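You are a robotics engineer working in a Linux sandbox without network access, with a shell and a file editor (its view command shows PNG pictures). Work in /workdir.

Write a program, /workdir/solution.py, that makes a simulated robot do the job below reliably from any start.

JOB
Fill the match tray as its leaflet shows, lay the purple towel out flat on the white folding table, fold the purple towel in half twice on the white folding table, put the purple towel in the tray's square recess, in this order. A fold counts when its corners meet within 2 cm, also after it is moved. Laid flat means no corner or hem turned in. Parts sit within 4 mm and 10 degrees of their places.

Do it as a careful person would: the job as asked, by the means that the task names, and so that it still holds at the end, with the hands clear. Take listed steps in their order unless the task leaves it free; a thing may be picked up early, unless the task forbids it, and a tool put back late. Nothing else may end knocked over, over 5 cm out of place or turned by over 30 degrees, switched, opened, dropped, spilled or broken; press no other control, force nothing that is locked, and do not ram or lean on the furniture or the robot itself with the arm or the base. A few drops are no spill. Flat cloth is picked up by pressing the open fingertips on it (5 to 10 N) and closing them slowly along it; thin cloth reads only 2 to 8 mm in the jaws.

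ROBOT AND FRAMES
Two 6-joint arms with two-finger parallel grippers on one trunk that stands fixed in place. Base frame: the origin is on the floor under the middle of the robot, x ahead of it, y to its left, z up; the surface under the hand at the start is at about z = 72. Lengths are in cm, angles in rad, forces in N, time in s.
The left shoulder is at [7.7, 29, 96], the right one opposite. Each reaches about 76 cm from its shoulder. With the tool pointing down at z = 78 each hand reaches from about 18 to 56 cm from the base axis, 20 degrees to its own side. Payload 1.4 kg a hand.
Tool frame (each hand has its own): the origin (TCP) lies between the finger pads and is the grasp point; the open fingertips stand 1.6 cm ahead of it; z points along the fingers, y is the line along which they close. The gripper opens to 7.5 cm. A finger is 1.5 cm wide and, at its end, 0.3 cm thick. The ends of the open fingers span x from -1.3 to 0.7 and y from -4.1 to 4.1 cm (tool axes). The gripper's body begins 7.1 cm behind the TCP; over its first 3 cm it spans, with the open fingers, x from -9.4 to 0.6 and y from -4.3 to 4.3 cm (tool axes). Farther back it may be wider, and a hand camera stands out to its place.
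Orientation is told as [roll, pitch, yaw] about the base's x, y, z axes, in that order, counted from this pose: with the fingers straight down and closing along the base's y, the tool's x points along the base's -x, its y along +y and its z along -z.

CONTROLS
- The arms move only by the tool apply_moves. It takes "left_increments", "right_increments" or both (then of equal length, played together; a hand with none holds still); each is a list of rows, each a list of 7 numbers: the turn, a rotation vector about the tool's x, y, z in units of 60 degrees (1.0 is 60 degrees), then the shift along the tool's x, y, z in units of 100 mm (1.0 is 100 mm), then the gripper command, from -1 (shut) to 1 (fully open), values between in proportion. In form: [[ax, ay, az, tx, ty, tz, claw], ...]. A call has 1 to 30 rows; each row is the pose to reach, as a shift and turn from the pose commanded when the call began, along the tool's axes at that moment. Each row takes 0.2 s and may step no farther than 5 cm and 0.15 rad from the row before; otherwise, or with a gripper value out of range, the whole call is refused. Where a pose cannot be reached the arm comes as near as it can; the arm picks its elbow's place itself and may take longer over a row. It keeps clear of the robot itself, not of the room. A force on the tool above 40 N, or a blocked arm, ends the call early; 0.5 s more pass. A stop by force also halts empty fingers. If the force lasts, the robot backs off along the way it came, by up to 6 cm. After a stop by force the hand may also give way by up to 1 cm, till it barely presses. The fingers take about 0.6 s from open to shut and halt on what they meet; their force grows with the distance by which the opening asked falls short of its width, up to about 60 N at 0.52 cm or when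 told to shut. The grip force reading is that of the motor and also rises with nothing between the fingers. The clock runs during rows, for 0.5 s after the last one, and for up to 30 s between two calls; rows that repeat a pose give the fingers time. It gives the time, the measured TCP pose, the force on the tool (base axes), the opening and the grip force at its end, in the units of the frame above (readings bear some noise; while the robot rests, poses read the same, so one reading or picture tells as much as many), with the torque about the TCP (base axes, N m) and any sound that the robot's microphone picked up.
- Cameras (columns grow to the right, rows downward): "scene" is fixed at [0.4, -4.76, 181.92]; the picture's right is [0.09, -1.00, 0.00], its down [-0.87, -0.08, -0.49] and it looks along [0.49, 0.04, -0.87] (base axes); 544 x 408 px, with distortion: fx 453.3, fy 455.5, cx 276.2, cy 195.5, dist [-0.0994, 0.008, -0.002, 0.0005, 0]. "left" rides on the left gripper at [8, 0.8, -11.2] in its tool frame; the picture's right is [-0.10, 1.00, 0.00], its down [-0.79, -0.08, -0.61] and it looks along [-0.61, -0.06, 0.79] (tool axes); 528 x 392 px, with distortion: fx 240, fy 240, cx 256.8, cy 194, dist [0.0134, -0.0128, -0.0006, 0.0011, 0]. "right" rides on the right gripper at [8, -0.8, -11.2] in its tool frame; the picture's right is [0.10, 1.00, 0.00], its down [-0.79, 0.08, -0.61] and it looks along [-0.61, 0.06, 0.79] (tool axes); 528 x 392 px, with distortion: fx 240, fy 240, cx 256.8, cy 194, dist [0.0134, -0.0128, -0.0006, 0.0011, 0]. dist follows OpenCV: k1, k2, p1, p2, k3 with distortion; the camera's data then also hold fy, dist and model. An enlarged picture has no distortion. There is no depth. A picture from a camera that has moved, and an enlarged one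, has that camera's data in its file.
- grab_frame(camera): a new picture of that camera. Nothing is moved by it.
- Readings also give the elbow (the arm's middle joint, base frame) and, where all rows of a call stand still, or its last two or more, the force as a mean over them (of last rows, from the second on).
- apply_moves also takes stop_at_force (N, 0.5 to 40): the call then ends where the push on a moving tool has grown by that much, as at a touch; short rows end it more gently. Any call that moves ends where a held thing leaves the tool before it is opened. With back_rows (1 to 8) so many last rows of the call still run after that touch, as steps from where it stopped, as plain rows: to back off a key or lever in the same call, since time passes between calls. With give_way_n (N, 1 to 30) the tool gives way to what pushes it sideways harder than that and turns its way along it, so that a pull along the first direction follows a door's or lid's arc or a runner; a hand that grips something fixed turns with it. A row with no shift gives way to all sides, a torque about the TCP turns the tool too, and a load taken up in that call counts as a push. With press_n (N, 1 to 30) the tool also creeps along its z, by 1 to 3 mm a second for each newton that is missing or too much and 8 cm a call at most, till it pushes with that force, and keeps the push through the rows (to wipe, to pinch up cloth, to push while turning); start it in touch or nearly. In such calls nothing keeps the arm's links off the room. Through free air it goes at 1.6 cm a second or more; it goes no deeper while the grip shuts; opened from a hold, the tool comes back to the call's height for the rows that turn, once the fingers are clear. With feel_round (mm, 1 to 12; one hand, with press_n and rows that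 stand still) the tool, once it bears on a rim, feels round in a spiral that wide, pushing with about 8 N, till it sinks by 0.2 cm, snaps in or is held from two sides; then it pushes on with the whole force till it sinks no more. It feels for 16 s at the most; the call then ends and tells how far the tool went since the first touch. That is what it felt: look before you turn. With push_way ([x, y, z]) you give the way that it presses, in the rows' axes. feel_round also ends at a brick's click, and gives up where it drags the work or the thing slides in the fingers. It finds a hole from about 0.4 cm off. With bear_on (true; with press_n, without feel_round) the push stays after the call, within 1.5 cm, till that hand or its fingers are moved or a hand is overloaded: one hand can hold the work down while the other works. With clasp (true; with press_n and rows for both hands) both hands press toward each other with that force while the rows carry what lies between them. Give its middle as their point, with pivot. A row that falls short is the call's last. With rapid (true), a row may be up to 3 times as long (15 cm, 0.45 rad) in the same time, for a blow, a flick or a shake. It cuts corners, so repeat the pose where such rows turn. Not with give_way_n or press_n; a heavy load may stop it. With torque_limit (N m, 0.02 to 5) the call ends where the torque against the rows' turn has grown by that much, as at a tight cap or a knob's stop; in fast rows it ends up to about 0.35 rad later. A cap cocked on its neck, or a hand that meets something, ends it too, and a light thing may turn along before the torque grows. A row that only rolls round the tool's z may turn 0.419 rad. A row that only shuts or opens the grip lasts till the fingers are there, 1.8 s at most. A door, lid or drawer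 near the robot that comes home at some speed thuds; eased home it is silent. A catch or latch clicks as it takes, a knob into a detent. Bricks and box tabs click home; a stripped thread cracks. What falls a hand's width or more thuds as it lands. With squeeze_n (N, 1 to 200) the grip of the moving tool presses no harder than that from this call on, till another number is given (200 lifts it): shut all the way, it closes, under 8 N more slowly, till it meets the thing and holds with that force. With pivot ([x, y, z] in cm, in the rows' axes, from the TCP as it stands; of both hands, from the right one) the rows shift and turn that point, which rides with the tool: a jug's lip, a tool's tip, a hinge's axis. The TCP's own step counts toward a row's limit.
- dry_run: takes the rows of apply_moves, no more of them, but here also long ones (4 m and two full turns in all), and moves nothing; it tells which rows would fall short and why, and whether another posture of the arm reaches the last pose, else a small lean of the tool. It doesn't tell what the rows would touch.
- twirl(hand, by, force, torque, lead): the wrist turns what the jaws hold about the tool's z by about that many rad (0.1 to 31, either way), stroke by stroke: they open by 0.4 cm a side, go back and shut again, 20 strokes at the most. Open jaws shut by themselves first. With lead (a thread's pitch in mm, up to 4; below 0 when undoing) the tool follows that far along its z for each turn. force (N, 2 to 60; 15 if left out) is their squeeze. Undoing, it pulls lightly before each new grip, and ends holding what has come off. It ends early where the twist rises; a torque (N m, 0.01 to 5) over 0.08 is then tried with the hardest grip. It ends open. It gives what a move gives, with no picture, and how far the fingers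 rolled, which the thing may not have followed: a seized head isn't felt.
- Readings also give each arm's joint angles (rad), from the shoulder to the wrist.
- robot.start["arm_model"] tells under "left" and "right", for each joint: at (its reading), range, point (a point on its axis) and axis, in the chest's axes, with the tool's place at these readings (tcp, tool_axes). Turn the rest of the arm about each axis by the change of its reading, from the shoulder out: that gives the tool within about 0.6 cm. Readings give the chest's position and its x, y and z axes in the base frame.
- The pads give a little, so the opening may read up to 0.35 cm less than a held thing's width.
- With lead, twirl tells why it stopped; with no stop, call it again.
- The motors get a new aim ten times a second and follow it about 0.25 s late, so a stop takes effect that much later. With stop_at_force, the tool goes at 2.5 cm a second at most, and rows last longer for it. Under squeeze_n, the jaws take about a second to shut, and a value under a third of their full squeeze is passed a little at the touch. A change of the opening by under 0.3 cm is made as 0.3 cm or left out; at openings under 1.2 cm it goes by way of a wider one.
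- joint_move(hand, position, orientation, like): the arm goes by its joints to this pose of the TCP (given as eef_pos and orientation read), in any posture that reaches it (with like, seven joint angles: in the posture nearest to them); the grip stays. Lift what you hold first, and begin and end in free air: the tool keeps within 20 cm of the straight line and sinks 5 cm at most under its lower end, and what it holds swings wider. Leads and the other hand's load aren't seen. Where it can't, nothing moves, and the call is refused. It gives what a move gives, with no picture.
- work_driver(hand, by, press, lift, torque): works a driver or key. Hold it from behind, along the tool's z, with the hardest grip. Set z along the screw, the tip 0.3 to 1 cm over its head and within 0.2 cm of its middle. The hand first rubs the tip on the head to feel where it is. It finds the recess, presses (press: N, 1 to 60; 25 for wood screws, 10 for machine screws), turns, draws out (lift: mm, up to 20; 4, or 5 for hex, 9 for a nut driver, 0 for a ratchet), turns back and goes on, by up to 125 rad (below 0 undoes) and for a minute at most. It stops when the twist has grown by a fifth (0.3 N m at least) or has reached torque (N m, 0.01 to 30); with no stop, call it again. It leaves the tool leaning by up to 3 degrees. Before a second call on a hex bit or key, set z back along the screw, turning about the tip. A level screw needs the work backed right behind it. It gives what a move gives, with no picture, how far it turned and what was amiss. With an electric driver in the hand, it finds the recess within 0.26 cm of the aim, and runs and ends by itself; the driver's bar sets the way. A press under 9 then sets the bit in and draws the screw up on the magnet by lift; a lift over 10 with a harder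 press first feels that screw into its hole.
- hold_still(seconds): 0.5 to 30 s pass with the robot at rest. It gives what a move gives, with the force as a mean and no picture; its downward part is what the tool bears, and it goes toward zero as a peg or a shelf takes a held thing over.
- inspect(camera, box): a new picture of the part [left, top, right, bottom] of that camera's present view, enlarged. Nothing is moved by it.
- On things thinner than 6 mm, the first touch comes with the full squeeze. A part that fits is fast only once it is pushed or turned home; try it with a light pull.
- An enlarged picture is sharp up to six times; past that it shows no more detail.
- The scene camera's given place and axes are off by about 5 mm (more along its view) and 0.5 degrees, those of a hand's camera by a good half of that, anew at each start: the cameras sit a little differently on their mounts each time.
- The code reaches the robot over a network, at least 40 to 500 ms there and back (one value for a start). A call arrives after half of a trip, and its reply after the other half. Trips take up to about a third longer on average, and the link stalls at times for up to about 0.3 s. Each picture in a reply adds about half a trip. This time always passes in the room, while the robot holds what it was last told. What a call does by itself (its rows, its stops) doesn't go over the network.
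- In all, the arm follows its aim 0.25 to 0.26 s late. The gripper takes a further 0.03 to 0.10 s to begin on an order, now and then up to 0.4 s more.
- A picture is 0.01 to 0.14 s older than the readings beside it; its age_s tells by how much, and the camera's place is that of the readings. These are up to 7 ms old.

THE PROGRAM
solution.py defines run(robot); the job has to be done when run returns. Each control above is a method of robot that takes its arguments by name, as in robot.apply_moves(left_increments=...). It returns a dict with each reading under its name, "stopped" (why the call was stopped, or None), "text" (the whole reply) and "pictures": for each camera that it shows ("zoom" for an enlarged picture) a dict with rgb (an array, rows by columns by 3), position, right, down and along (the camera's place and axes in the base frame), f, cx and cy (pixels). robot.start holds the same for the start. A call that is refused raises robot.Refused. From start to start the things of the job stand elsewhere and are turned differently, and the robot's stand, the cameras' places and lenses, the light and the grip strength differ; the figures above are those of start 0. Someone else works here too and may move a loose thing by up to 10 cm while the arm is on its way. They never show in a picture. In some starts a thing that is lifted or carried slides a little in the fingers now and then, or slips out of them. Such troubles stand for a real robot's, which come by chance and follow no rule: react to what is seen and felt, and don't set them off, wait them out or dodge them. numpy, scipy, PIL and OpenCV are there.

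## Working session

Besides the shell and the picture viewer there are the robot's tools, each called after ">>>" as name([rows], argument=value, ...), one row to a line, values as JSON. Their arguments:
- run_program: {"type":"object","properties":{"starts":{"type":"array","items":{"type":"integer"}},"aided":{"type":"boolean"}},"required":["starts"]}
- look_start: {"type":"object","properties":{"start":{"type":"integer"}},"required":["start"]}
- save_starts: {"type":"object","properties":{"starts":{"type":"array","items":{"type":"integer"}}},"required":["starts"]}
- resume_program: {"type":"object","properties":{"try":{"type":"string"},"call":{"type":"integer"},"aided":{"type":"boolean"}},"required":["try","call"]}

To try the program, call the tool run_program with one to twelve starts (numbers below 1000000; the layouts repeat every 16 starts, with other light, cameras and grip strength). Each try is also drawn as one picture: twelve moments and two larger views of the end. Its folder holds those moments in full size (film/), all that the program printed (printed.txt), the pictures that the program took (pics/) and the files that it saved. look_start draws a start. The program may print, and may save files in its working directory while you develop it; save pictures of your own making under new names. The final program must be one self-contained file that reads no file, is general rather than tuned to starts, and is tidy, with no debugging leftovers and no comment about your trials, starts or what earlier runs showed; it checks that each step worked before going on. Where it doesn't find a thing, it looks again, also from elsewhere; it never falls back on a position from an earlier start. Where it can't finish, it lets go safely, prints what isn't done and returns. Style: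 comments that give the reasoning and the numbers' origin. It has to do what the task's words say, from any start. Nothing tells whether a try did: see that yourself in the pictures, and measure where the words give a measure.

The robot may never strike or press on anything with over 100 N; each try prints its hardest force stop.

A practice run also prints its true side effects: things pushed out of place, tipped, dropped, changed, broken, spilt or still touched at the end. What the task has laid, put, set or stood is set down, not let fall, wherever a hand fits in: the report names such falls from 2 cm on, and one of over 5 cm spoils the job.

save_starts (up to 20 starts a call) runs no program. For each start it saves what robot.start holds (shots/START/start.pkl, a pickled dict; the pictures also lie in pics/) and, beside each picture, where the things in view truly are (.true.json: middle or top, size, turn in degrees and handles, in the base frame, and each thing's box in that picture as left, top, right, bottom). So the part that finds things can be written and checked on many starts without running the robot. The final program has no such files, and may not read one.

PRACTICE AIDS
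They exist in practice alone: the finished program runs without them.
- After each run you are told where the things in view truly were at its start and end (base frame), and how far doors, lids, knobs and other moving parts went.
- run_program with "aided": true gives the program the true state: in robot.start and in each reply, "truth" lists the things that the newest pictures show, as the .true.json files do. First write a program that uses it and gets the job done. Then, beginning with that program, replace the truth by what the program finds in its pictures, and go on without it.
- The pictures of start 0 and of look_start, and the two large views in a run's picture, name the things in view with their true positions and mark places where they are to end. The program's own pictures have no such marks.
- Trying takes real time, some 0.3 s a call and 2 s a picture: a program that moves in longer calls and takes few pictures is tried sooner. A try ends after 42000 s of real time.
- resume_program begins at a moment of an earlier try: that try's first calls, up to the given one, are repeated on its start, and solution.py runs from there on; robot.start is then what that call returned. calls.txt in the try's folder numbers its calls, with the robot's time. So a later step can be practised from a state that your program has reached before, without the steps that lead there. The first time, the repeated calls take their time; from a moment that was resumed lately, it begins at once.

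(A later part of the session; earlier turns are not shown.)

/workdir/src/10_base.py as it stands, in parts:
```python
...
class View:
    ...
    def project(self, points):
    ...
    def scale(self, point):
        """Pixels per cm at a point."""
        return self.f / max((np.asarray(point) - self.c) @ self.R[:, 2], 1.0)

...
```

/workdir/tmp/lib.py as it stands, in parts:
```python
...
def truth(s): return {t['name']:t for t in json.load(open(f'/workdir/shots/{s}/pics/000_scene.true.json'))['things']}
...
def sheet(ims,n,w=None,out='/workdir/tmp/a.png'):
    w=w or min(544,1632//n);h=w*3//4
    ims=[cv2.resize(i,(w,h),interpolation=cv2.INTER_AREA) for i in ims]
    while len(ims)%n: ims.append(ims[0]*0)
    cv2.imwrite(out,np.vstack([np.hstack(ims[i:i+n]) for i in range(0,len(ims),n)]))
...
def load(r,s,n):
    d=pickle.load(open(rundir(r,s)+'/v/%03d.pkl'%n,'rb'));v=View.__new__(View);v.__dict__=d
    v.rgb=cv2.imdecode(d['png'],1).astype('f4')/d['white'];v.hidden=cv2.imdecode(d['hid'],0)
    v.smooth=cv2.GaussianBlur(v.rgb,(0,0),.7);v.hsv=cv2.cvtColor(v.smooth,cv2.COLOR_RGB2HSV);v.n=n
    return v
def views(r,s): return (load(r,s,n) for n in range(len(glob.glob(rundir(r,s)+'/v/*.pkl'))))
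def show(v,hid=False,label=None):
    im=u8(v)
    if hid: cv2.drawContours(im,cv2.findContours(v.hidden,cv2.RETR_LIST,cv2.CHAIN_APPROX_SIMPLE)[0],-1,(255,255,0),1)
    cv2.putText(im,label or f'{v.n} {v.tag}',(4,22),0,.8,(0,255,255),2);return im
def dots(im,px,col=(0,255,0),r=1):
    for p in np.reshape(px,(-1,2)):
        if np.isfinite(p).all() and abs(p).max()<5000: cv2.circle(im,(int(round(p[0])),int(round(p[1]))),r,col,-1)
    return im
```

View /workdir/tmp/a.png

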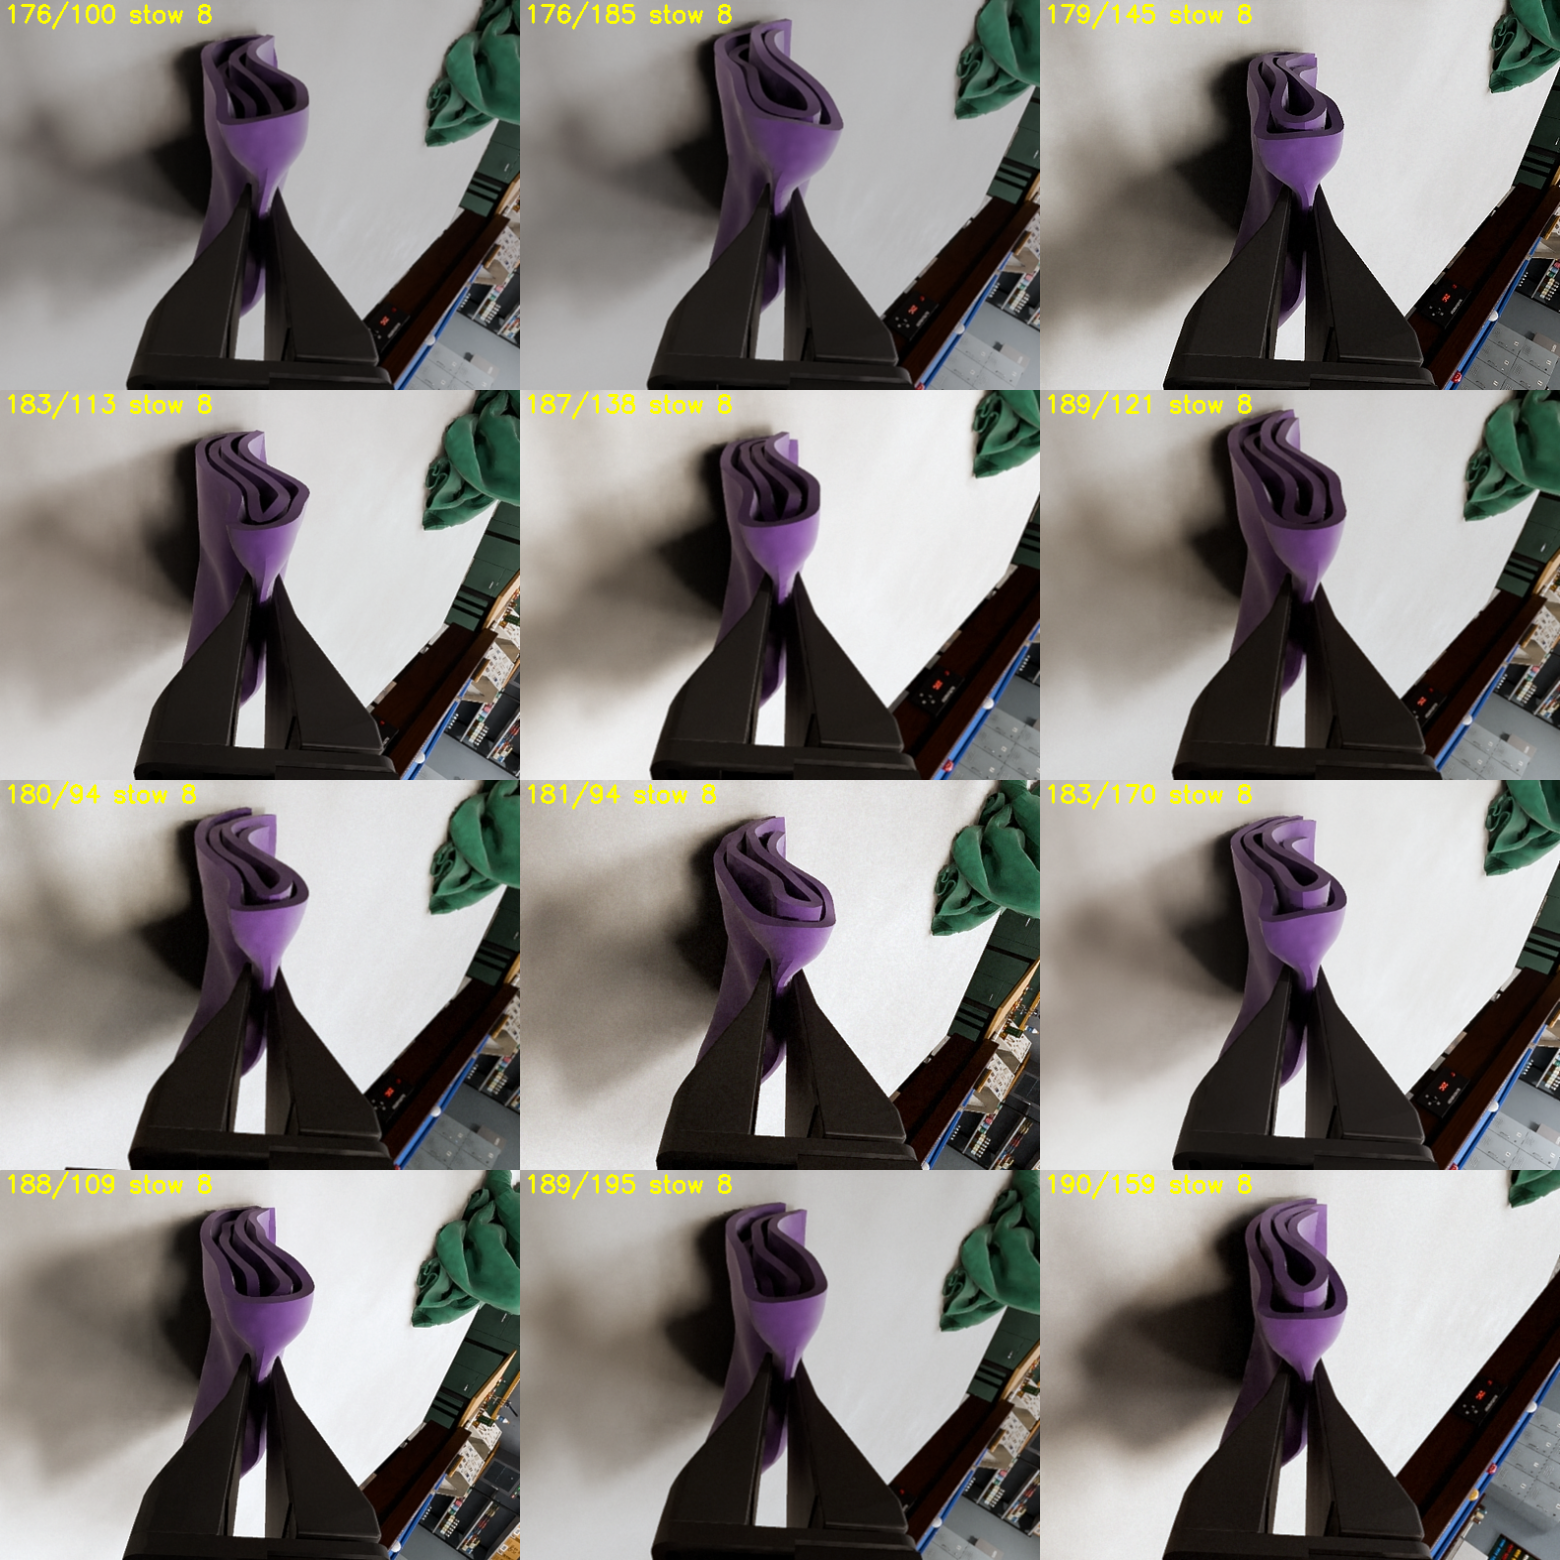

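```bash
cd /workdir && for s in 185 190; do echo == $s; grep -n -B7 -A7 "STOPPED" runs/047_start$s/dev.txt | cut -c1-330; done; grep -n -i "stop" runs/047_start185/calls.txt | head; tail -n 3 runs/047_start185/calls.txt
```

```text
== 185
283-[ 828.5 4104 p108] see folds 2 True [np.float64(0.21), np.float64(0.18), np.float64(0.17), np.float64(0.16)] 
284-      TRUE open 0.27 top 75.6 [[30.8, 31.1, 72.5], [31.0, 30.4, 74.5], [30.9, 31.5, 73.7], [31.1, 31.6, 73.2]] maxH 1.20 max3 2.13
285-[ 836.0 4119 p109]    corner_spread 4 1.015 true 1.204 step [ 0.12 -1.01] [ 0.2 -0.7]
286-[ 836.0 4119 p109] after_second_fold 1.443 aims [0.3  0.25] miss [-0.08 -0.15] hidden [0.13 0.49 0.37 1.22] OWN [[30.8, 31.1, 72.5], [31.0, 30.4, 74.5], [30.9, 31.5, 73.7], [31.1, 31.6, 73.2]] maxH 1.20 max3 2.13
287-[ 843.5 4137 p110] fit q 0.992 dc [0.31 0.02 0.06] dR [ 0.01 -0.24 -0.14]
288-[ 843.5 4137 p110] plan_stow (-3, 0) (0, 0) end [-13.34  -4.76  73.3 ]
289-[ 848.8 4149 p111] found_by right [29.45 19.6  72.  ] [-0.47 -1.19  0.  ] to true [ 2.02 11.99  2.5 ]
290:[ 855.7 4166 p111] STOPPED stopped in row 8 (right hand): the force on the tool passed its limit at 40 N (the readings are from after the stop); the commanded pose is now the measured one
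291-[ 855.7 4166 p111] PLAY STOP stopped in row 8 (right hand): the force on the tool passed its limit at 40 N (the readings are from after the stop); the commanded pose is now the measured one [('right', array([32.84, 17.61, 74.88]), array([32.26, 19.22, 72.07]))]
292-[ 855.7 4166 p111] scoop RAISED Mishap()
293-[ 860.8 4205 p111] put_down None
294-[ 870.7 4231 p113]    outline area 150 seen 1.00 miss 9.00 wavy 9.00 (array([13.05, 11.85]), array([13.29, 10.92])) err [16.   13.11  0.49 10.47]
295-[ 870.7 4231 p113] see folds 2 True [np.float64(0.23), np.float64(0.2), np.float64(0.18), np.float64(0.16)] 
296-      TRUE open 0.27 top 75.6 [[30.8, 31.0, 72.5], [30.8, 30.1, 74.5], [30.9, 31.5, 73.8], [31.0, 31.5, 73.2]] maxH 1.41 max3 2.19
297-[ 878.1 4248 p114]    corner_spread 4 1.274 true 1.414 step [-0.04 -1.27] [ 0.  -0.9]
== 190
279-[ 815.5 3612 p121] see folds 2 True [np.float64(0.25), np.float64(0.23), np.float64(0.22), np.float64(0.22)] 
280-      TRUE open 0.27 top 76.0 [[30.8, 27.8, 74.3], [30.3, 28.1, 73.1], [31.6, 28.7, 72.8], [30.5, 28.1, 72.3]] maxH 1.43 max3 2.04
281-[ 819.9 3621 p122]    corner_spread 4 1.441 true 1.432 step [-0.7  -0.86] [ 0.3 -0.3]
282-[ 819.9 3621 p122] after_second_fold 1.849 aims [0.3  0.25] miss [ 0.27 -0.01] hidden [-0.27  0.05  0.73  1.36] OWN [[30.8, 27.8, 74.3], [30.3, 28.1, 73.1], [31.6, 28.7, 72.8], [30.5, 28.1, 72.3]] maxH 1.43 max3 2.04
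283-[ 827.4 3638 p123] fit q 0.96 dc [-0.   -0.24  0.14] dR [-0.03 -0.12 -0.49]
284-[ 827.4 3638 p123] plan_stow (-12, 0) (0, 0) end [-12.66  -5.37  73.3 ]
285-[ 832.1 3649 p124] found_by right [28.59 16.29 72.  ] [-0.15  0.24  0.  ] to true [ 2.36 11.27  2.3 ]
286:[ 839.0 3672 p124] STOPPED stopped in row 9 (right hand): the force on the tool passed its limit at 40 N (the readings are from after the stop); the commanded pose is now the measured one
287-[ 839.0 3672 p124] PLAY STOP stopped in row 9 (right hand): the force on the tool passed its limit at 40 N (the readings are from after the stop); the commanded pose is now the measured one [('right', array([32.04, 15.55, 74.54]), array([30.39, 16.98, 73.14]))]
288-[ 839.0 3672 p124] scoop RAISED Mishap()
289-[ 844.3 3708 p124] put_down None
290-[ 852.2 3727 p126]    outline area 158 seen 1.00 miss 9.00 wavy 9.00 (array([13.18, 12.52]), array([12.14, 12.55])) err [17.17 12.13  0.38 11.37]
291-[ 852.2 3727 p126] see folds 2 True [np.float64(0.23), np.float64(0.23), np.float64(0.2), np.float64(0.2)] 
292-      TRUE open 0.27 top 75.9 [[30.5, 27.5, 74.2], [30.2, 27.9, 73.1], [31.7, 28.8, 72.9], [30.6, 28.3, 72.3]] maxH 1.77 max3 2.20
293-[ 856.7 3737 p127]    corner_spread 4 1.734 true 1.769 step [-1.02 -1.23] [-0.1 -0.8]
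--
327-[ 921.7 4020 p137]    own [[25.0, 2.3, 72.4], [27.3, 4.4, 77.1], [33.8, 26.1, 77.2], [30.1, 26.9, 72.3]] maxH 25.37 max3 25.82
328-[ 927.5 4056 p137] follow 22 [('l', array([53.08, 16.4 , 73.15]), 'off', array([-0.2 , -0.46,  0.85]), 0.41), ('r', array([49.07,  2.07, 72.6 ]), 'off', array([-0.2,  0.5,  0.3]), 0.46)]
329-[ 929.6 4071 p137]        release l inner 2.31 z 1.00 outer -1.66 z 0.98 gap 4.03 F [ 0.4 -0.8  0.2]
330-[ 929.6 4071 p137]        release r inner 3.03 z 0.33 outer -1.00 z 0.31 gap 4.03 F [-2.5 -0.9  1.5]
331-[ 931.1 4078 p137]        release l inner 2.17 z 6.80 outer -1.79 z 6.82 gap 4.03 F [ 2.6 -0.9 -0.6]
332-[ 931.1 4078 p137]        release r inner 2.93 z 6.02 outer -1.10 z 6.00 gap 4.03 F [-0.4  0.8 -0.5]
333-[ 931.1 4078 p137] unfold True 1 False
334:[ 935.5 4088 p137] STOPPED stopped in row 16 (left hand): the arm was blocked; the commanded pose is now the measured one
335-[ 935.5 4088 p137] PLAY STOP stopped in row 16 (left hand): the arm was blocked; the commanded pose is now the measured one [('left', array([44.  , 45.92, 92.72]), array([43.93, 45.66, 94.52])), ('right', array([ 51.74, -35.77,  93.92]), array([ 51.85, -36.13,  94.84]))]
336-[ 935.5 4091 p139]    outline area 648 seen 1.00 miss 9.00 wavy 9.00 (array([25.77, 25.5 ]), array([24.95, 25.67])) err [0.4  0.3  0.24 0.03]
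337-[ 935.5 4091 p139] see folds 0 True [np.float64(1.07), np.float64(0.91), np.float64(0.78), np.float64(0.64)] 
338-      TRUE open 1.0 top 73.1 [[26.3, 3.4, 72.4], [51.2, -3.5, 72.3], [58.7, 20.0, 72.4], [34.2, 27.7, 72.3]] maxH 36.40 max3 36.40
339-[ 935.5 4091 p139] transfer True 
340-[ 950.7 4122 p140] found_by left [58.99 19.92 72.  ] [-0.2  -0.46  0.  ] to true [-0.09  0.54  0.4 ]
341-[ 950.7 4124 p141] found_by right [50.83 -3.65 72.  ] [0.35 0.41 0.  ] to true [ 0.02 -0.26  0.3 ]
474 929.1 s inspect
475 933.4 s apply_moves
476 933.6 s grab_frame
```

```bash
cd /workdir && sed -n '/^class Arm/,$p' src/20_rig.py
```

```text
class Arm:
    """One arm. Its poses are true ones: the readings plus the joint offsets and the shift found by calibration."""

    def __init__(self, side, start):
        self.side = side
        self.trim(SAG, 0.0)
        self.band = DEAD_BAND.copy()
        self.opening = OPEN
        self.take(start)
        self.picture = start['pictures'][side]
        self.white = table_white(self.picture['rgb'])
        view = View(self.picture, self.white)
        p, R = self.command = forward(side, self.read)
        self.eye, self.eye_axes = self.given_eye = (view.c - p) @ R, R.T @ view.R
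        self.command_known = False

    def take(self, reply):
        """Keeps a reply's readings. The tool's pose has more digits than the joint angles, so they come from it."""
        R = Rotation.from_euler('xyz', reply[self.side + '_orientation']).as_matrix() @ DOWN
        self.read = solve(self.side, np.array(reply[self.side + '_eef_pos'], float), R)[0]
        self.gap = float(reply[self.side + '_finger_gap'])
        self.force = np.array(reply.get(self.side + '_mean force', reply[self.side + '_ft_force']), float)

    def trim(self, offset, error):
        """Sets the joints' offsets, and the shift that leaves only this error where the readings are true."""
        home = SHOULDER[self.side] + TRUE_AT
        self.offset = offset
        self.shift = home + error - MOUNT @ forward(self.side, solve(self.side, home, DOWN)[0] + offset)[0]

    def skeleton(self, read):
        points, R = skeleton(self.side, read + self.offset)
        return points @ MOUNT.T + self.shift, MOUNT @ R

    def pose_at(self, read):
        points, R = self.skeleton(read)
        return points[-1], R

    def joints(self, p, R):
        """What the joints read at a true pose, and how far the arm is stretched there."""
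        q, stretch = solve(self.side, (p - self.shift) @ MOUNT, MOUNT.T @ R)
        return q - self.offset, stretch

    @property
    def pose(self):
        return (*self.pose_at(self.read), self.opening)

    def slack(self, p, R):
        """How far (rad) a pose is from the nearest joint limit or from the straight arm; below 0 it is out of reach."""
        q, stretch = self.joints(p, R)
        return min((q - LIMITS[:, 0]).min(), (LIMITS[:, 1] - q).min(), (0.995 - stretch) * 8)

    def eased(self, p, R):
        """The axes R, with the fingers leaning outward as much more as the wrist's range and the arm's length need."""
        for _ in range(25):
            q, stretch = self.joints(p, R)
            excess = max((q[3] - LIMITS[3, 1] + 0.03) / 3, (stretch - 0.993) * 2)
            if excess < 3e-4:
                break
            R = rot(min(excess, 0.1) * toward(q[0] - math.pi / 2)) @ R
        return R

    def pushing(self, p, R, force):
        """The pose to ask for so that the tool, stopped at (p, R), pushes with this force. The joints are springs."""
        q = self.joints(p, R)[0]
        levers = np.array([self.pose_at(q + 1e-4 * joint)[0] - self.pose_at(q)[0] for joint in np.eye(6)]) / 1e-2
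        return self.pose_at(q + levers @ force / STIFFNESS)

    def path(self, *stops, step=3.0, rows=1):
        """Rows from the present pose through the stops, each (place, axes) or (place, axes, opening)."""
        result = [self.pose]
        for stop in stops:
            result += glide(result[-1], (np.asarray(stop[0], float), *stop[1:], result[-1][2])[:3], step, rows)
        return result[1:]

    def swing(self, p, R, opening=None, start=None):
        """Rows to a pose with all joints turning evenly, for long ways through free air."""
        start = start or self.pose
        q0, q1 = (self.joints(place, self.eased(place, axes))[0] for place, axes in (start[:2], (p, R)))
        coarse = [self.pose_at(q0 + t * (q1 - q0)) for t in np.linspace(0, 1, 7)]
        n = math.ceil(sum(max(norm(b[0] - a[0]) / 3.4, norm(rotvec(a[1].T @ b[1])) / 0.1)
                          for a, b in zip(coarse, coarse[1:]))) + 1
        poses = [self.pose_at(q0 + ease(t) * (q1 - q0)) for t in np.arange(1, n + 1) / n]
        floor = min(start[0][2], p[2])
        return [(at(place, max(place[2], floor)), axes, start[2] if opening is None else opening) for place, axes in poses]

    def commands(self, rows):
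        """The poses to command for these rows: each joint leads by its dead band in the way that it turns."""
        low, high = self.band
        lead = np.clip(solve(self.side, *self.command)[0] - self.read, low, high)
        before, result = self.read, []
        for p, R, opening in rows:
            q = self.joints(p, self.eased(p, R))[0]
            lead = np.clip(lead + (q - before) / 0.003 * (high - low), low, high)
            result.append((*forward(self.side, np.clip(q + lead, *(0.995 * LIMITS.T))), opening))
            before = q
        return result

    def learn(self, before):
        """After a free move, what a joint still lags behind its command is the edge of its dead band."""
        lead = solve(self.side, *self.command)[0] - self.read
        for j, moved in enumerate(self.read - before):
            edge = int(moved > 0)
            if 0.003 < abs(moved) < 0.12 and abs(lead[j] - self.band[edge, j]) < 0.008:
                self.band[edge, j] += 0.35 * (lead[j] - self.band[edge, j])

    def camera(self, p, R, view=None):
        """A view (by default a blank one) with its camera where it is when the tool has this pose."""
        view = copy.copy(view or View(self.picture, self.white))
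        view.c, view.R = p + R @ self.eye, R @ self.eye_axes
        return view

    def finger_mask(self, view, grow=0.15):
        """Where the fingers and the gripper's body cover a picture of this hand, with a margin of grow cm."""
        mask = np.zeros(view.rgb.shape[:2], np.uint8)
        local = self.camera(np.zeros(3), np.eye(3), view)
        body = np.array(list(itertools.product((-9.5, 0.9), (-6.5, 6.5), (-6.0, -9.0))))
        pieces = [finger_corners(self.gap, sign)[i:i + 8] for sign in (-1, 1) for i in range(0, 20, 4)]
        for corners in pieces + [body]:
            cv2.fillConvexPoly(mask, cv2.convexHull(np.round(local.project(corners)).astype(np.int32)), 1)
        size = 2 * round(grow * local.scale(np.zeros(3))) + 1
        return cv2.dilate(mask, np.ones((size, size), np.uint8))


class Rig:
    """The robot: two arms and three cameras."""

    def __init__(self, robot):
        self.robot = robot
        self.arms = {side: Arm(side, robot.start) for side in SIDES}
        picture = robot.start['pictures']['scene']
        self.white = table_white(picture['rgb'])
        self.scene = View(picture, self.white)

    def take(self, reply):
        for arm in self.arms.values():
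            arm.take(reply)
        return reply

    def move(self, paths, touching=False, **options):
        """Plays the rows of one or both arms, {arm: rows}. Returns why it stopped early, or None."""
        count = max(len(rows) for rows in paths.values())
        tracks = {arm: [(*arm.command, arm.opening)] + arm.commands(rows + rows[-1:] * (count - len(rows)))
                  for arm, rows in paths.items()}
        i = 1
        while i < len(next(iter(tracks.values()))):
            # The lead can make a row longer than the 5 cm and 0.15 rad allowed; such rows are halved.
            if any(norm(t[i][0] - t[i - 1][0]) > 4.9 or norm(rotvec(t[i][1].T @ t[i - 1][1])) > 0.135
                   for t in tracks.values()):
                for track in tracks.values():
                    track.insert(i, halfway(track[i - 1], track[i]))
            else:
                i += 1
        before = {arm: arm.read for arm in paths}
        done = 1
        while done < i:
            # A call ends after 30 rows, or at 1.4 rad from its start, where turn vectors begin to overstate a step.
            end = done + 1
            while end < min(i, done + 30) and all(norm(rotvec(t[done - 1][1].T @ t[end][1])) < 1.4
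                                                  for t in tracks.values()):
                end += 1
            stopped = self.play({arm: track[done:end] for arm, track in tracks.items()}, touching, options)
            if stopped:
                return stopped
            done = end
        if not touching:
            for arm in paths:
                arm.learn(before[arm])
        return None

    def play(self, tracks, touching, options):
        for arm, track in tracks.items():
            p0, R0 = arm.command
            options = {**options, arm.side + '_increments': [
                [*map(float, rotvec(R0.T @ R) / (60 * DEG)), *map(float, (p - p0) @ R0 / 10),
                 float(np.clip(2 * opening / OPEN - 1, -1, 1))] for p, R, opening in track]}
        stopped = self.take(self.robot.apply_moves(**options))['stopped']
        for arm, track in tracks.items():
            arm.command, arm.opening = track[-1][:2], track[-1][2]
            if not touching and abs(solve(arm.side, *arm.command)[0] - arm.read).max() > 0.08:
                stopped = stopped or 'fell short'
        for arm in tracks:
            if stopped:
                # The robot has changed the commanded pose by itself; it lies near the reading.
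                arm.command, arm.command_known = forward(arm.side, arm.read + arm.band.mean(0)), False
        return stopped

    def renew(self, arm):
        """Makes the commanded pose known exactly, by commanding the present one outright. For free air only."""
        if not arm.command_known:
            p, R = forward(arm.side, arm.read)
            angles = Rotation.from_matrix(R @ DOWN).as_euler('xyz')
            try:
                self.take(self.robot.joint_move(hand=arm.side, position=p.tolist(), orientation=angles.tolist()))
            except self.robot.Refused:
                return
            arm.command, arm.command_known = (p, R), True

    def settle(self, arm, p, R, within=0.15, tries=2):
        """Trims the last millimetres that friction has left."""
        for _ in range(tries):
            now = arm.pose
            if norm(now[0] - p) < within and norm(rotvec(now[1].T @ R)) < 0.02:
                break
            self.move({arm: arm.path((p, R), step=0.6, rows=2)})

    def look(self, arm=None, around=None, margin=0.0):
        """A new picture of a hand's camera, or of the scene camera; enlarged around some points if they are given."""
        name = arm.side if arm else 'scene'
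        whole = arm.camera(*arm.pose[:2]) if arm else self.scene
        box = None
        if around is not None:
            pixels = np.clip(whole.project(np.reshape(around, (-1, 3))), 0, whole.size)
            grow = margin * whole.scale(np.reshape(around, (-1, 3)).mean(0))
            # Enlarging adds detail up to six times; the box gets the picture's own shape and stays inside it.
            half = max(((np.ptp(pixels, axis=0) / 2 + grow) / whole.size).max(), 0.5 / 6) * whole.size
            if half[0] < 0.42 * whole.size[0]:
                middle = np.clip((pixels.min(0) + pixels.max(0)) / 2, half, whole.size - half)
                box = [int(round(value)) for value in (*(middle - half), *(middle + half))]
        if box:
            picture = self.robot.inspect(camera=name, box=box)['pictures']['zoom']
        else:
            picture = self.robot.grab_frame(camera=name)['pictures'][name]
        view = View(picture, arm.white if arm else self.white)
        if arm:
            # An arm may still be settling when its move has ended, so the picture's own reading counts.
            R = view.R @ arm.given_eye[1].T
            arm.read = solve(arm.side, view.c - R @ arm.given_eye[0], R)[0]
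            whole = arm.camera(*arm.pose[:2], view)
        view.c, view.R = whole.c, whole.R
        view.hidden = arm.finger_mask(view) if arm else self.arms_mask(view)
        return view

    def arms_mask(self, view, postures=None):
        """Where the arms cover a scene picture, drawn as rows of balls that hold links, motors and hand cameras."""
        mask = np.zeros(view.rgb.shape[:2], np.uint8)
        for arm, read in (postures or {arm: arm.read for arm in self.arms.values()}).items():
            points, R = arm.skeleton(read)
            tcp = points[-1]
            links = [(points[0] - 10 * UP, points[0], 4.5), (points[0], points[1], 5.0), (points[1], points[2], 6.0),
                     (points[2], points[3], 6.0), (points[3], tcp + R @ [-4.4, 0, -8], 4.0),
                     (tcp + R @ [-4.4, 0, -5], tcp + R @ [-4.4, 0, -8], 7.0), (tcp + R @ [0, 4, 1], tcp + R @ [0, -4, 1], 1.5),
                     (tcp + R @ [-4.4, 0, -12.5], tcp + R @ [8.8, 0, -12.1], 2.0)]
            for a, b, radius in links:
                beads = np.linspace(a, b, 2 + int(2 * norm(b - a) / radius))
                for bead, pixel in zip(beads, np.clip(view.project(beads), -9000, 9000).astype(int).tolist()):
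                    if unit(bead - view.c) @ view.R[:, 2] > 0.4:
                        cv2.circle(mask, pixel, int(min(radius * view.scale(bead), 2000)) + 1, 1, -1)
        return mask

    def park(self, *arms, clear=None):
        """Swings arms out to their own sides; given points, to where they hide the least of the ground between them."""
        paths = {}
        for arm in arms:
            yaws = np.array([70, 40, 5, 120] if clear is not None else [70]) * DEG * (1 if arm.side == 'left' else -1)
            poses = [(at(SHOULDER[arm.side] + 26 * toward(yaw), 97.0), attitude(yaw, 10 * DEG)) for yaw in yaws]
            if clear is not None:
                ground = np.zeros(self.scene.rgb.shape[:2], np.uint8)
                cv2.fillConvexPoly(ground, cv2.convexHull(self.scene.project(clear).astype(np.int32)), 1)
                poses.sort(key=lambda pose: round(
                    20 * (ground & self.arms_mask(self.scene, {arm: arm.joints(*pose)[0]})).sum()
                    / max(ground.sum(), 1)))
            if norm(poses[0][0] - arm.pose[0]) > 2:
                paths[arm] = self.over(arm, *poses[0])
        if paths:
            self.move(in_turns(paths)[1])

    def over(self, arm, p, R, opening=None, height=85.0):
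        """Rows that rise to a height above everything on the table, swing across and come straight down to a pose."""
        def aloft(place, axes):
            stops = [place + max(0.0, height - place[2]) * way_up(axes)]
            if stops[0][0] < 32 and stops[0][2] < 92:
                stops.append(np.array([32, *stops[0][1:]]))     # the hand turns only where it can't meet the shelf
            return stops

        start, p = arm.pose, np.asarray(p, float)
        if norm((p - start[0])[:2]) < 3 and norm(rotvec(R.T @ start[1])) < 0.2:
            return arm.path((p, R, start[2] if opening is None else opening))
        rows = arm.path(*[(stop, start[1]) for stop in aloft(*start[:2]) if norm(stop - start[0]) > 1])
        *down, top = [p] + [stop for stop in aloft(p, R) if norm(stop - p) > 0.5]
        rows += arm.swing(top, R, opening, rows[-1] if rows else None)
        for stop in reversed(down):
            rows += glide(rows[-1], (stop, R, rows[-1][2]), 2.5, 2)
        return rows

    def go(self, arm, p, R, opening=None, height=85.0):
        """Takes one arm to a pose by way of free air, after parking the other one."""
        self.park(*(other for other in self.arms.values() if other is not arm))
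        self.renew(arm)
        return self.move({arm: self.over(arm, p, R, opening, height)})

    def grip(self, openings, rows=1, **options):
        """Moves only the fingers, {arm: opening}."""
        return self.play({arm: [(*arm.command, opening)] * rows for arm, opening in openings.items()}, True, options)


def way_up(R):
    """The step for each cm of rise: straight up, but out from under the shelf if the fingers lean toward the robot."""
    return np.array([max(0.0, R[0, 2] / R[2, 2]), 0.0, 1.0])


def halfway(a, b):
    return (a[0] + b[0]) / 2, a[1] @ rot(rotvec(a[1].T @ b[1]) / 2), b[2]
```

```bash
cd /workdir && grep -n "def gripper_points" -A22 src/*.py | cut -d- -f3- | cut -c1-170; grep -n "def pad" -A6 src/*.py | cut -c1-170; grep -n "STIFFNESS =\|DEAD_BAND =" -B2 src/*.py | cut -c1-200; grep -n "" runs/047_start177/dev.txt | sed -n '/unfold True 2/,$p' | grep -E "see folds|TRUE|plan_spread.*cost|RAISED|pinch \[" | cut -c1-250 | head -50
```

```text
src/50_fill.py:11:def gripper_points(arm, opening):
    """Points all over the outside of the fingers, the gripper's body, the wrist and the camera, in the tool's axes."""
    points = []
    for z in np.arange(TIP, FINGER[-1, 0], -0.75):
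        low, high, thick = (np.interp(-z, -FINGER[:, 0], FINGER[:, i]) for i in (1, 2, 3))
        points += [(x, sign * (opening / 2 + y), z) for x in np.linspace(low, high, 2 + int((high - low) / 1.5))
                   for y in (0, thick) for sign in (-1, 1)]
    points += itertools.product(np.linspace(-9.4, 0.7, 5), np.linspace(-5, 5, 5), (-6.5, -9.0))
    points += [(-4.4 + 3.6 * d[0], 3.6 * d[1], z) for d in ring(np.zeros(3), 1, 8)[0] for z in (-12, -16, -20)]
    points += [(x, 0, -11.8) for x in (1, 3, 5)]
    points += itertools.product((7.2, 10.4), np.sign(arm.eye[1]) * 0.8 + np.array([-1.6, 1.6]), (-10.5, -13.7))
    return np.array(points)


def outside_box(points, low, high):
    return np.linalg.norm(np.maximum(np.maximum(low - points, points - high), 0), axis=-1)


class Table:
    """The tray, the parts and the towel, as last seen."""

    def __init__(self, rig, tray):
        self.rig, self.tray, self.first_tray = rig, tray, tray
src/20_rig.py:25:def pad(R):
src/20_rig.py-26-    """The point, in the tool's axes, where the shut fingertips meet the table."""
src/20_rig.py-27-    return np.array([0.1 + 0.55 * np.clip(-R[2, 0] / 0.15, -1, 1), 0.0, TIP])
src/20_rig.py-28-
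src/20_rig.py-29-
src/20_rig.py-30-class Arm:
src/20_rig.py-31-    """One arm. Its poses are true ones: the readings plus the joint offsets and the shift found by calibration."""
src/20_rig.py-6-# Friction holds a joint until its command leads the reading by this much, going down and going up
src/20_rig.py-7-# (measured with small steps of each joint; the values are kept up to date as the arm moves).
src/20_rig.py:8:DEAD_BAND = np.array([[-4.5, -16.0, -9.0, -9.0, -9.0, -6.0], [4.5, 11.5, 7.0, 8.0, 9.0, 6.0]]) / 1000
src/20_rig.py:9:STIFFNESS = np.array([60.0, 61.0, 60.0, 19.0, 19.0, 19.0])     # N m per rad of lead, from pressing on the table
216:[ 668.2 3275 p95] see folds 1 False [np.float64(0.33), np.float64(0.29), np.float64(0.28), np.float64(0.25)] 
217:      TRUE open 0.36 top 75.5 [[27.6, -4.0, 72.4], [27.7, -4.2, 73.4], [27.9, -1.9, 73.9], [25.6, 14.2, 72.4]] maxH 18.52 max3 18.55
219:[ 668.2 3279 p95] plan_spread [(2, array([27.56, -3.86]))] ['cost', 4.4, 'way', np.float64(-1.0), [('left', (-87, 10), (-90, 10))]]
244:[ 727.0 3638 p98] pinch RAISED Mishap()
245:[ 727.0 3638 p98] spread RAISED Mishap()
253:[ 755.8 3702 p102] see folds None False [np.float64(0.19), np.float64(0.18), np.float64(0.17), np.float64(0.17)] 
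254:      TRUE open 0.36 top 75.4 [[30.2, -4.6, 72.3], [30.7, -5.0, 73.1], [30.5, -2.9, 74.5], [24.9, 12.9, 72.3]] maxH 18.82 max3 18.83
257:[ 755.8 3710 p102] plan_spread [(2, array([42.34, -2.74]))] ['cost', 3.3, 'way', np.float64(1.0), [('right', (9, 18), (90, 25))]]
263:[ 778.5 3802 p103] pinch [('right', (9, 18), 'gap', 0.4, 'tip', array([39.02, -1.66, 72.38]), 'bite', array([-3.99,  2.29,  0.  ]))]
275:[ 817.3 3949 p107] see folds None False [np.float64(0.17), np.float64(0.17), np.float64(0.12), np.float64(0.12)] 
276:      TRUE open 0.36 top 75.5 [[47.0, -8.3, 72.7], [48.2, -8.7, 73.6], [46.2, -7.5, 74.3], [30.6, -1.1, 72.3]] maxH 19.17 max3 19.21
279:[ 842.6 4002 p111] plan_spread [(2, array([42.81,  9.54]))] ['cost', -1.7, 'way', np.float64(-1.0), [('left', (24, 2), (90, 2))]]
304:[ 893.1 4454 p114] pinch RAISED Mishap()
305:[ 893.1 4454 p114] spread RAISED Mishap()
313:[ 918.2 4532 p118] see folds None False [np.float64(0.29), np.float64(0.29), np.float64(0.24), np.float64(0.23)] 
314:      TRUE open 0.35 top 75.5 [[47.0, -8.4, 73.1], [48.8, -9.7, 74.0], [47.3, -7.8, 74.2], [31.0, -2.3, 72.3]] maxH 19.28 max3 19.35
315:[ 918.2 4533 p118] plan_spread [(2, array([49.29, -9.99]))] ['cost', 4.0, 'way', np.float64(-1.0), [('left', (-24, 18), (-90, 18))]]
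321:[ 931.6 4630 p119] pinch [('left', (-24, 18), 'gap', 0.46, 'tip', array([46.32, -7.83, 72.78]), 'bite', array([-2.79,  4.12,  0.  ]))]
323:[ 937.8 4712 p119] follow RAISED Mishap()
324:[ 937.8 4712 p119] spread RAISED Mishap()
332:[ 970.6 4840 p123] see folds None False [np.float64(0.15), np.float64(0.14), np.float64(0.13), np.float64(0.13)] 
333:      TRUE open 0.37 top 75.4 [[26.9, 4.6, 72.6], [27.6, 3.8, 72.8], [28.8, 6.3, 73.7], [21.4, 22.1, 72.3]] maxH 19.32 max3 19.33
341:[ 970.6 4868 p123] plan_spread [(2, array([39.3 ,  6.82]))] ['cost', -1.8, 'way', np.float64(1.0), [('left', (-78, 10), (-90, 10))]]
347:[1024.6 5009 p124] pinch [('left', (-78, 10), 'gap', 0.52, 'tip', array([37.3 ,  8.13, 72.48]), 'bite', array([-3.35,  2.68,  0.  ]))]
359:[1062.0 5154 p128] see folds None False [np.float64(0.26), np.float64(0.22), np.float64(0.22), np.float64(0.19)] 
360:      TRUE open 0.38 top 75.4 [[44.6, 7.8, 72.7], [47.9, 9.1, 72.7], [46.1, 10.9, 73.7], [29.6, 17.8, 72.3]] maxH 20.26 max3 20.27
362:[1062.0 5158 p128] plan_spread [(2, array([44.32,  8.18]))] ['cost', 0.3, 'way', np.float64(-1.0), [('right', (-250, 31), (60, 31))]]
384:[1110.0 5527 p131] pinch [('right', (-250, 31), 'gap', 0.46, 'tip', array([38.03,  7.57, 72.64]), 'bite', array([-1.6 ,  3.96,  0.  ]))]
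396:[1147.2 5733 p135] see folds None False [np.float64(0.28), np.float64(0.23), np.float64(0.21), np.float64(0.21)] 
397:      TRUE open 0.36 top 75.4 [[26.4, -1.7, 72.5], [27.6, -3.8, 72.9], [28.2, -1.7, 74.0], [26.2, 15.3, 72.3]] maxH 19.15 max3 19.16
398:[1147.2 5735 p135] plan_spread [(2, array([26.18, 15.22])), (2, array([27.89, -3.55]))] ['cost', 0.4, 'way', np.float64(-1.0), [('left', (-64, 18), (-90, 25)), ('right', (-44, 2), (-45, 2))]]
425:[1198.0 6175 p139] pinch [('left', (-64, 18), 'gap', 0.44, 'tip', array([30.7 , 14.49, 72.44]), 'bite', array([ 4.76, -0.97,  0.  ])), ('right', (-44, 2), 'gap', 0.46, 'tip', array([29.1 , -2.08, 72.56]), 'bite', array([1.76, 2.08, 0.  ]))]
```

```bash
cd /workdir && cat > tmp/g5.py <<'EOF'
exec(open('/workdir/tmp/lib.py').read())
ims=[]
for v in views(47,177):
    if v.n>=87 and (v.tag=='see' and v.cam=='scene' and v.rgb.shape and v.n and abs(v.scale(np.array([40,10,72.]))-views0)>0.5 if (views0:=load(47,177,0).scale(np.array([40,10,72.]))) else 0 or 0) or v.tag.startswith('unfold'):
        im=show(v,label=f'{v.n} {v.tag}');dots(im,v.project(np.array(v.truth['purple towel']['own_corners'])),(0,255,0),4);ims.append(im)
print(len(ims));sheet(ims[:16],4,390)
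EOF
python3 tmp/g5.py
```

```text
9
```

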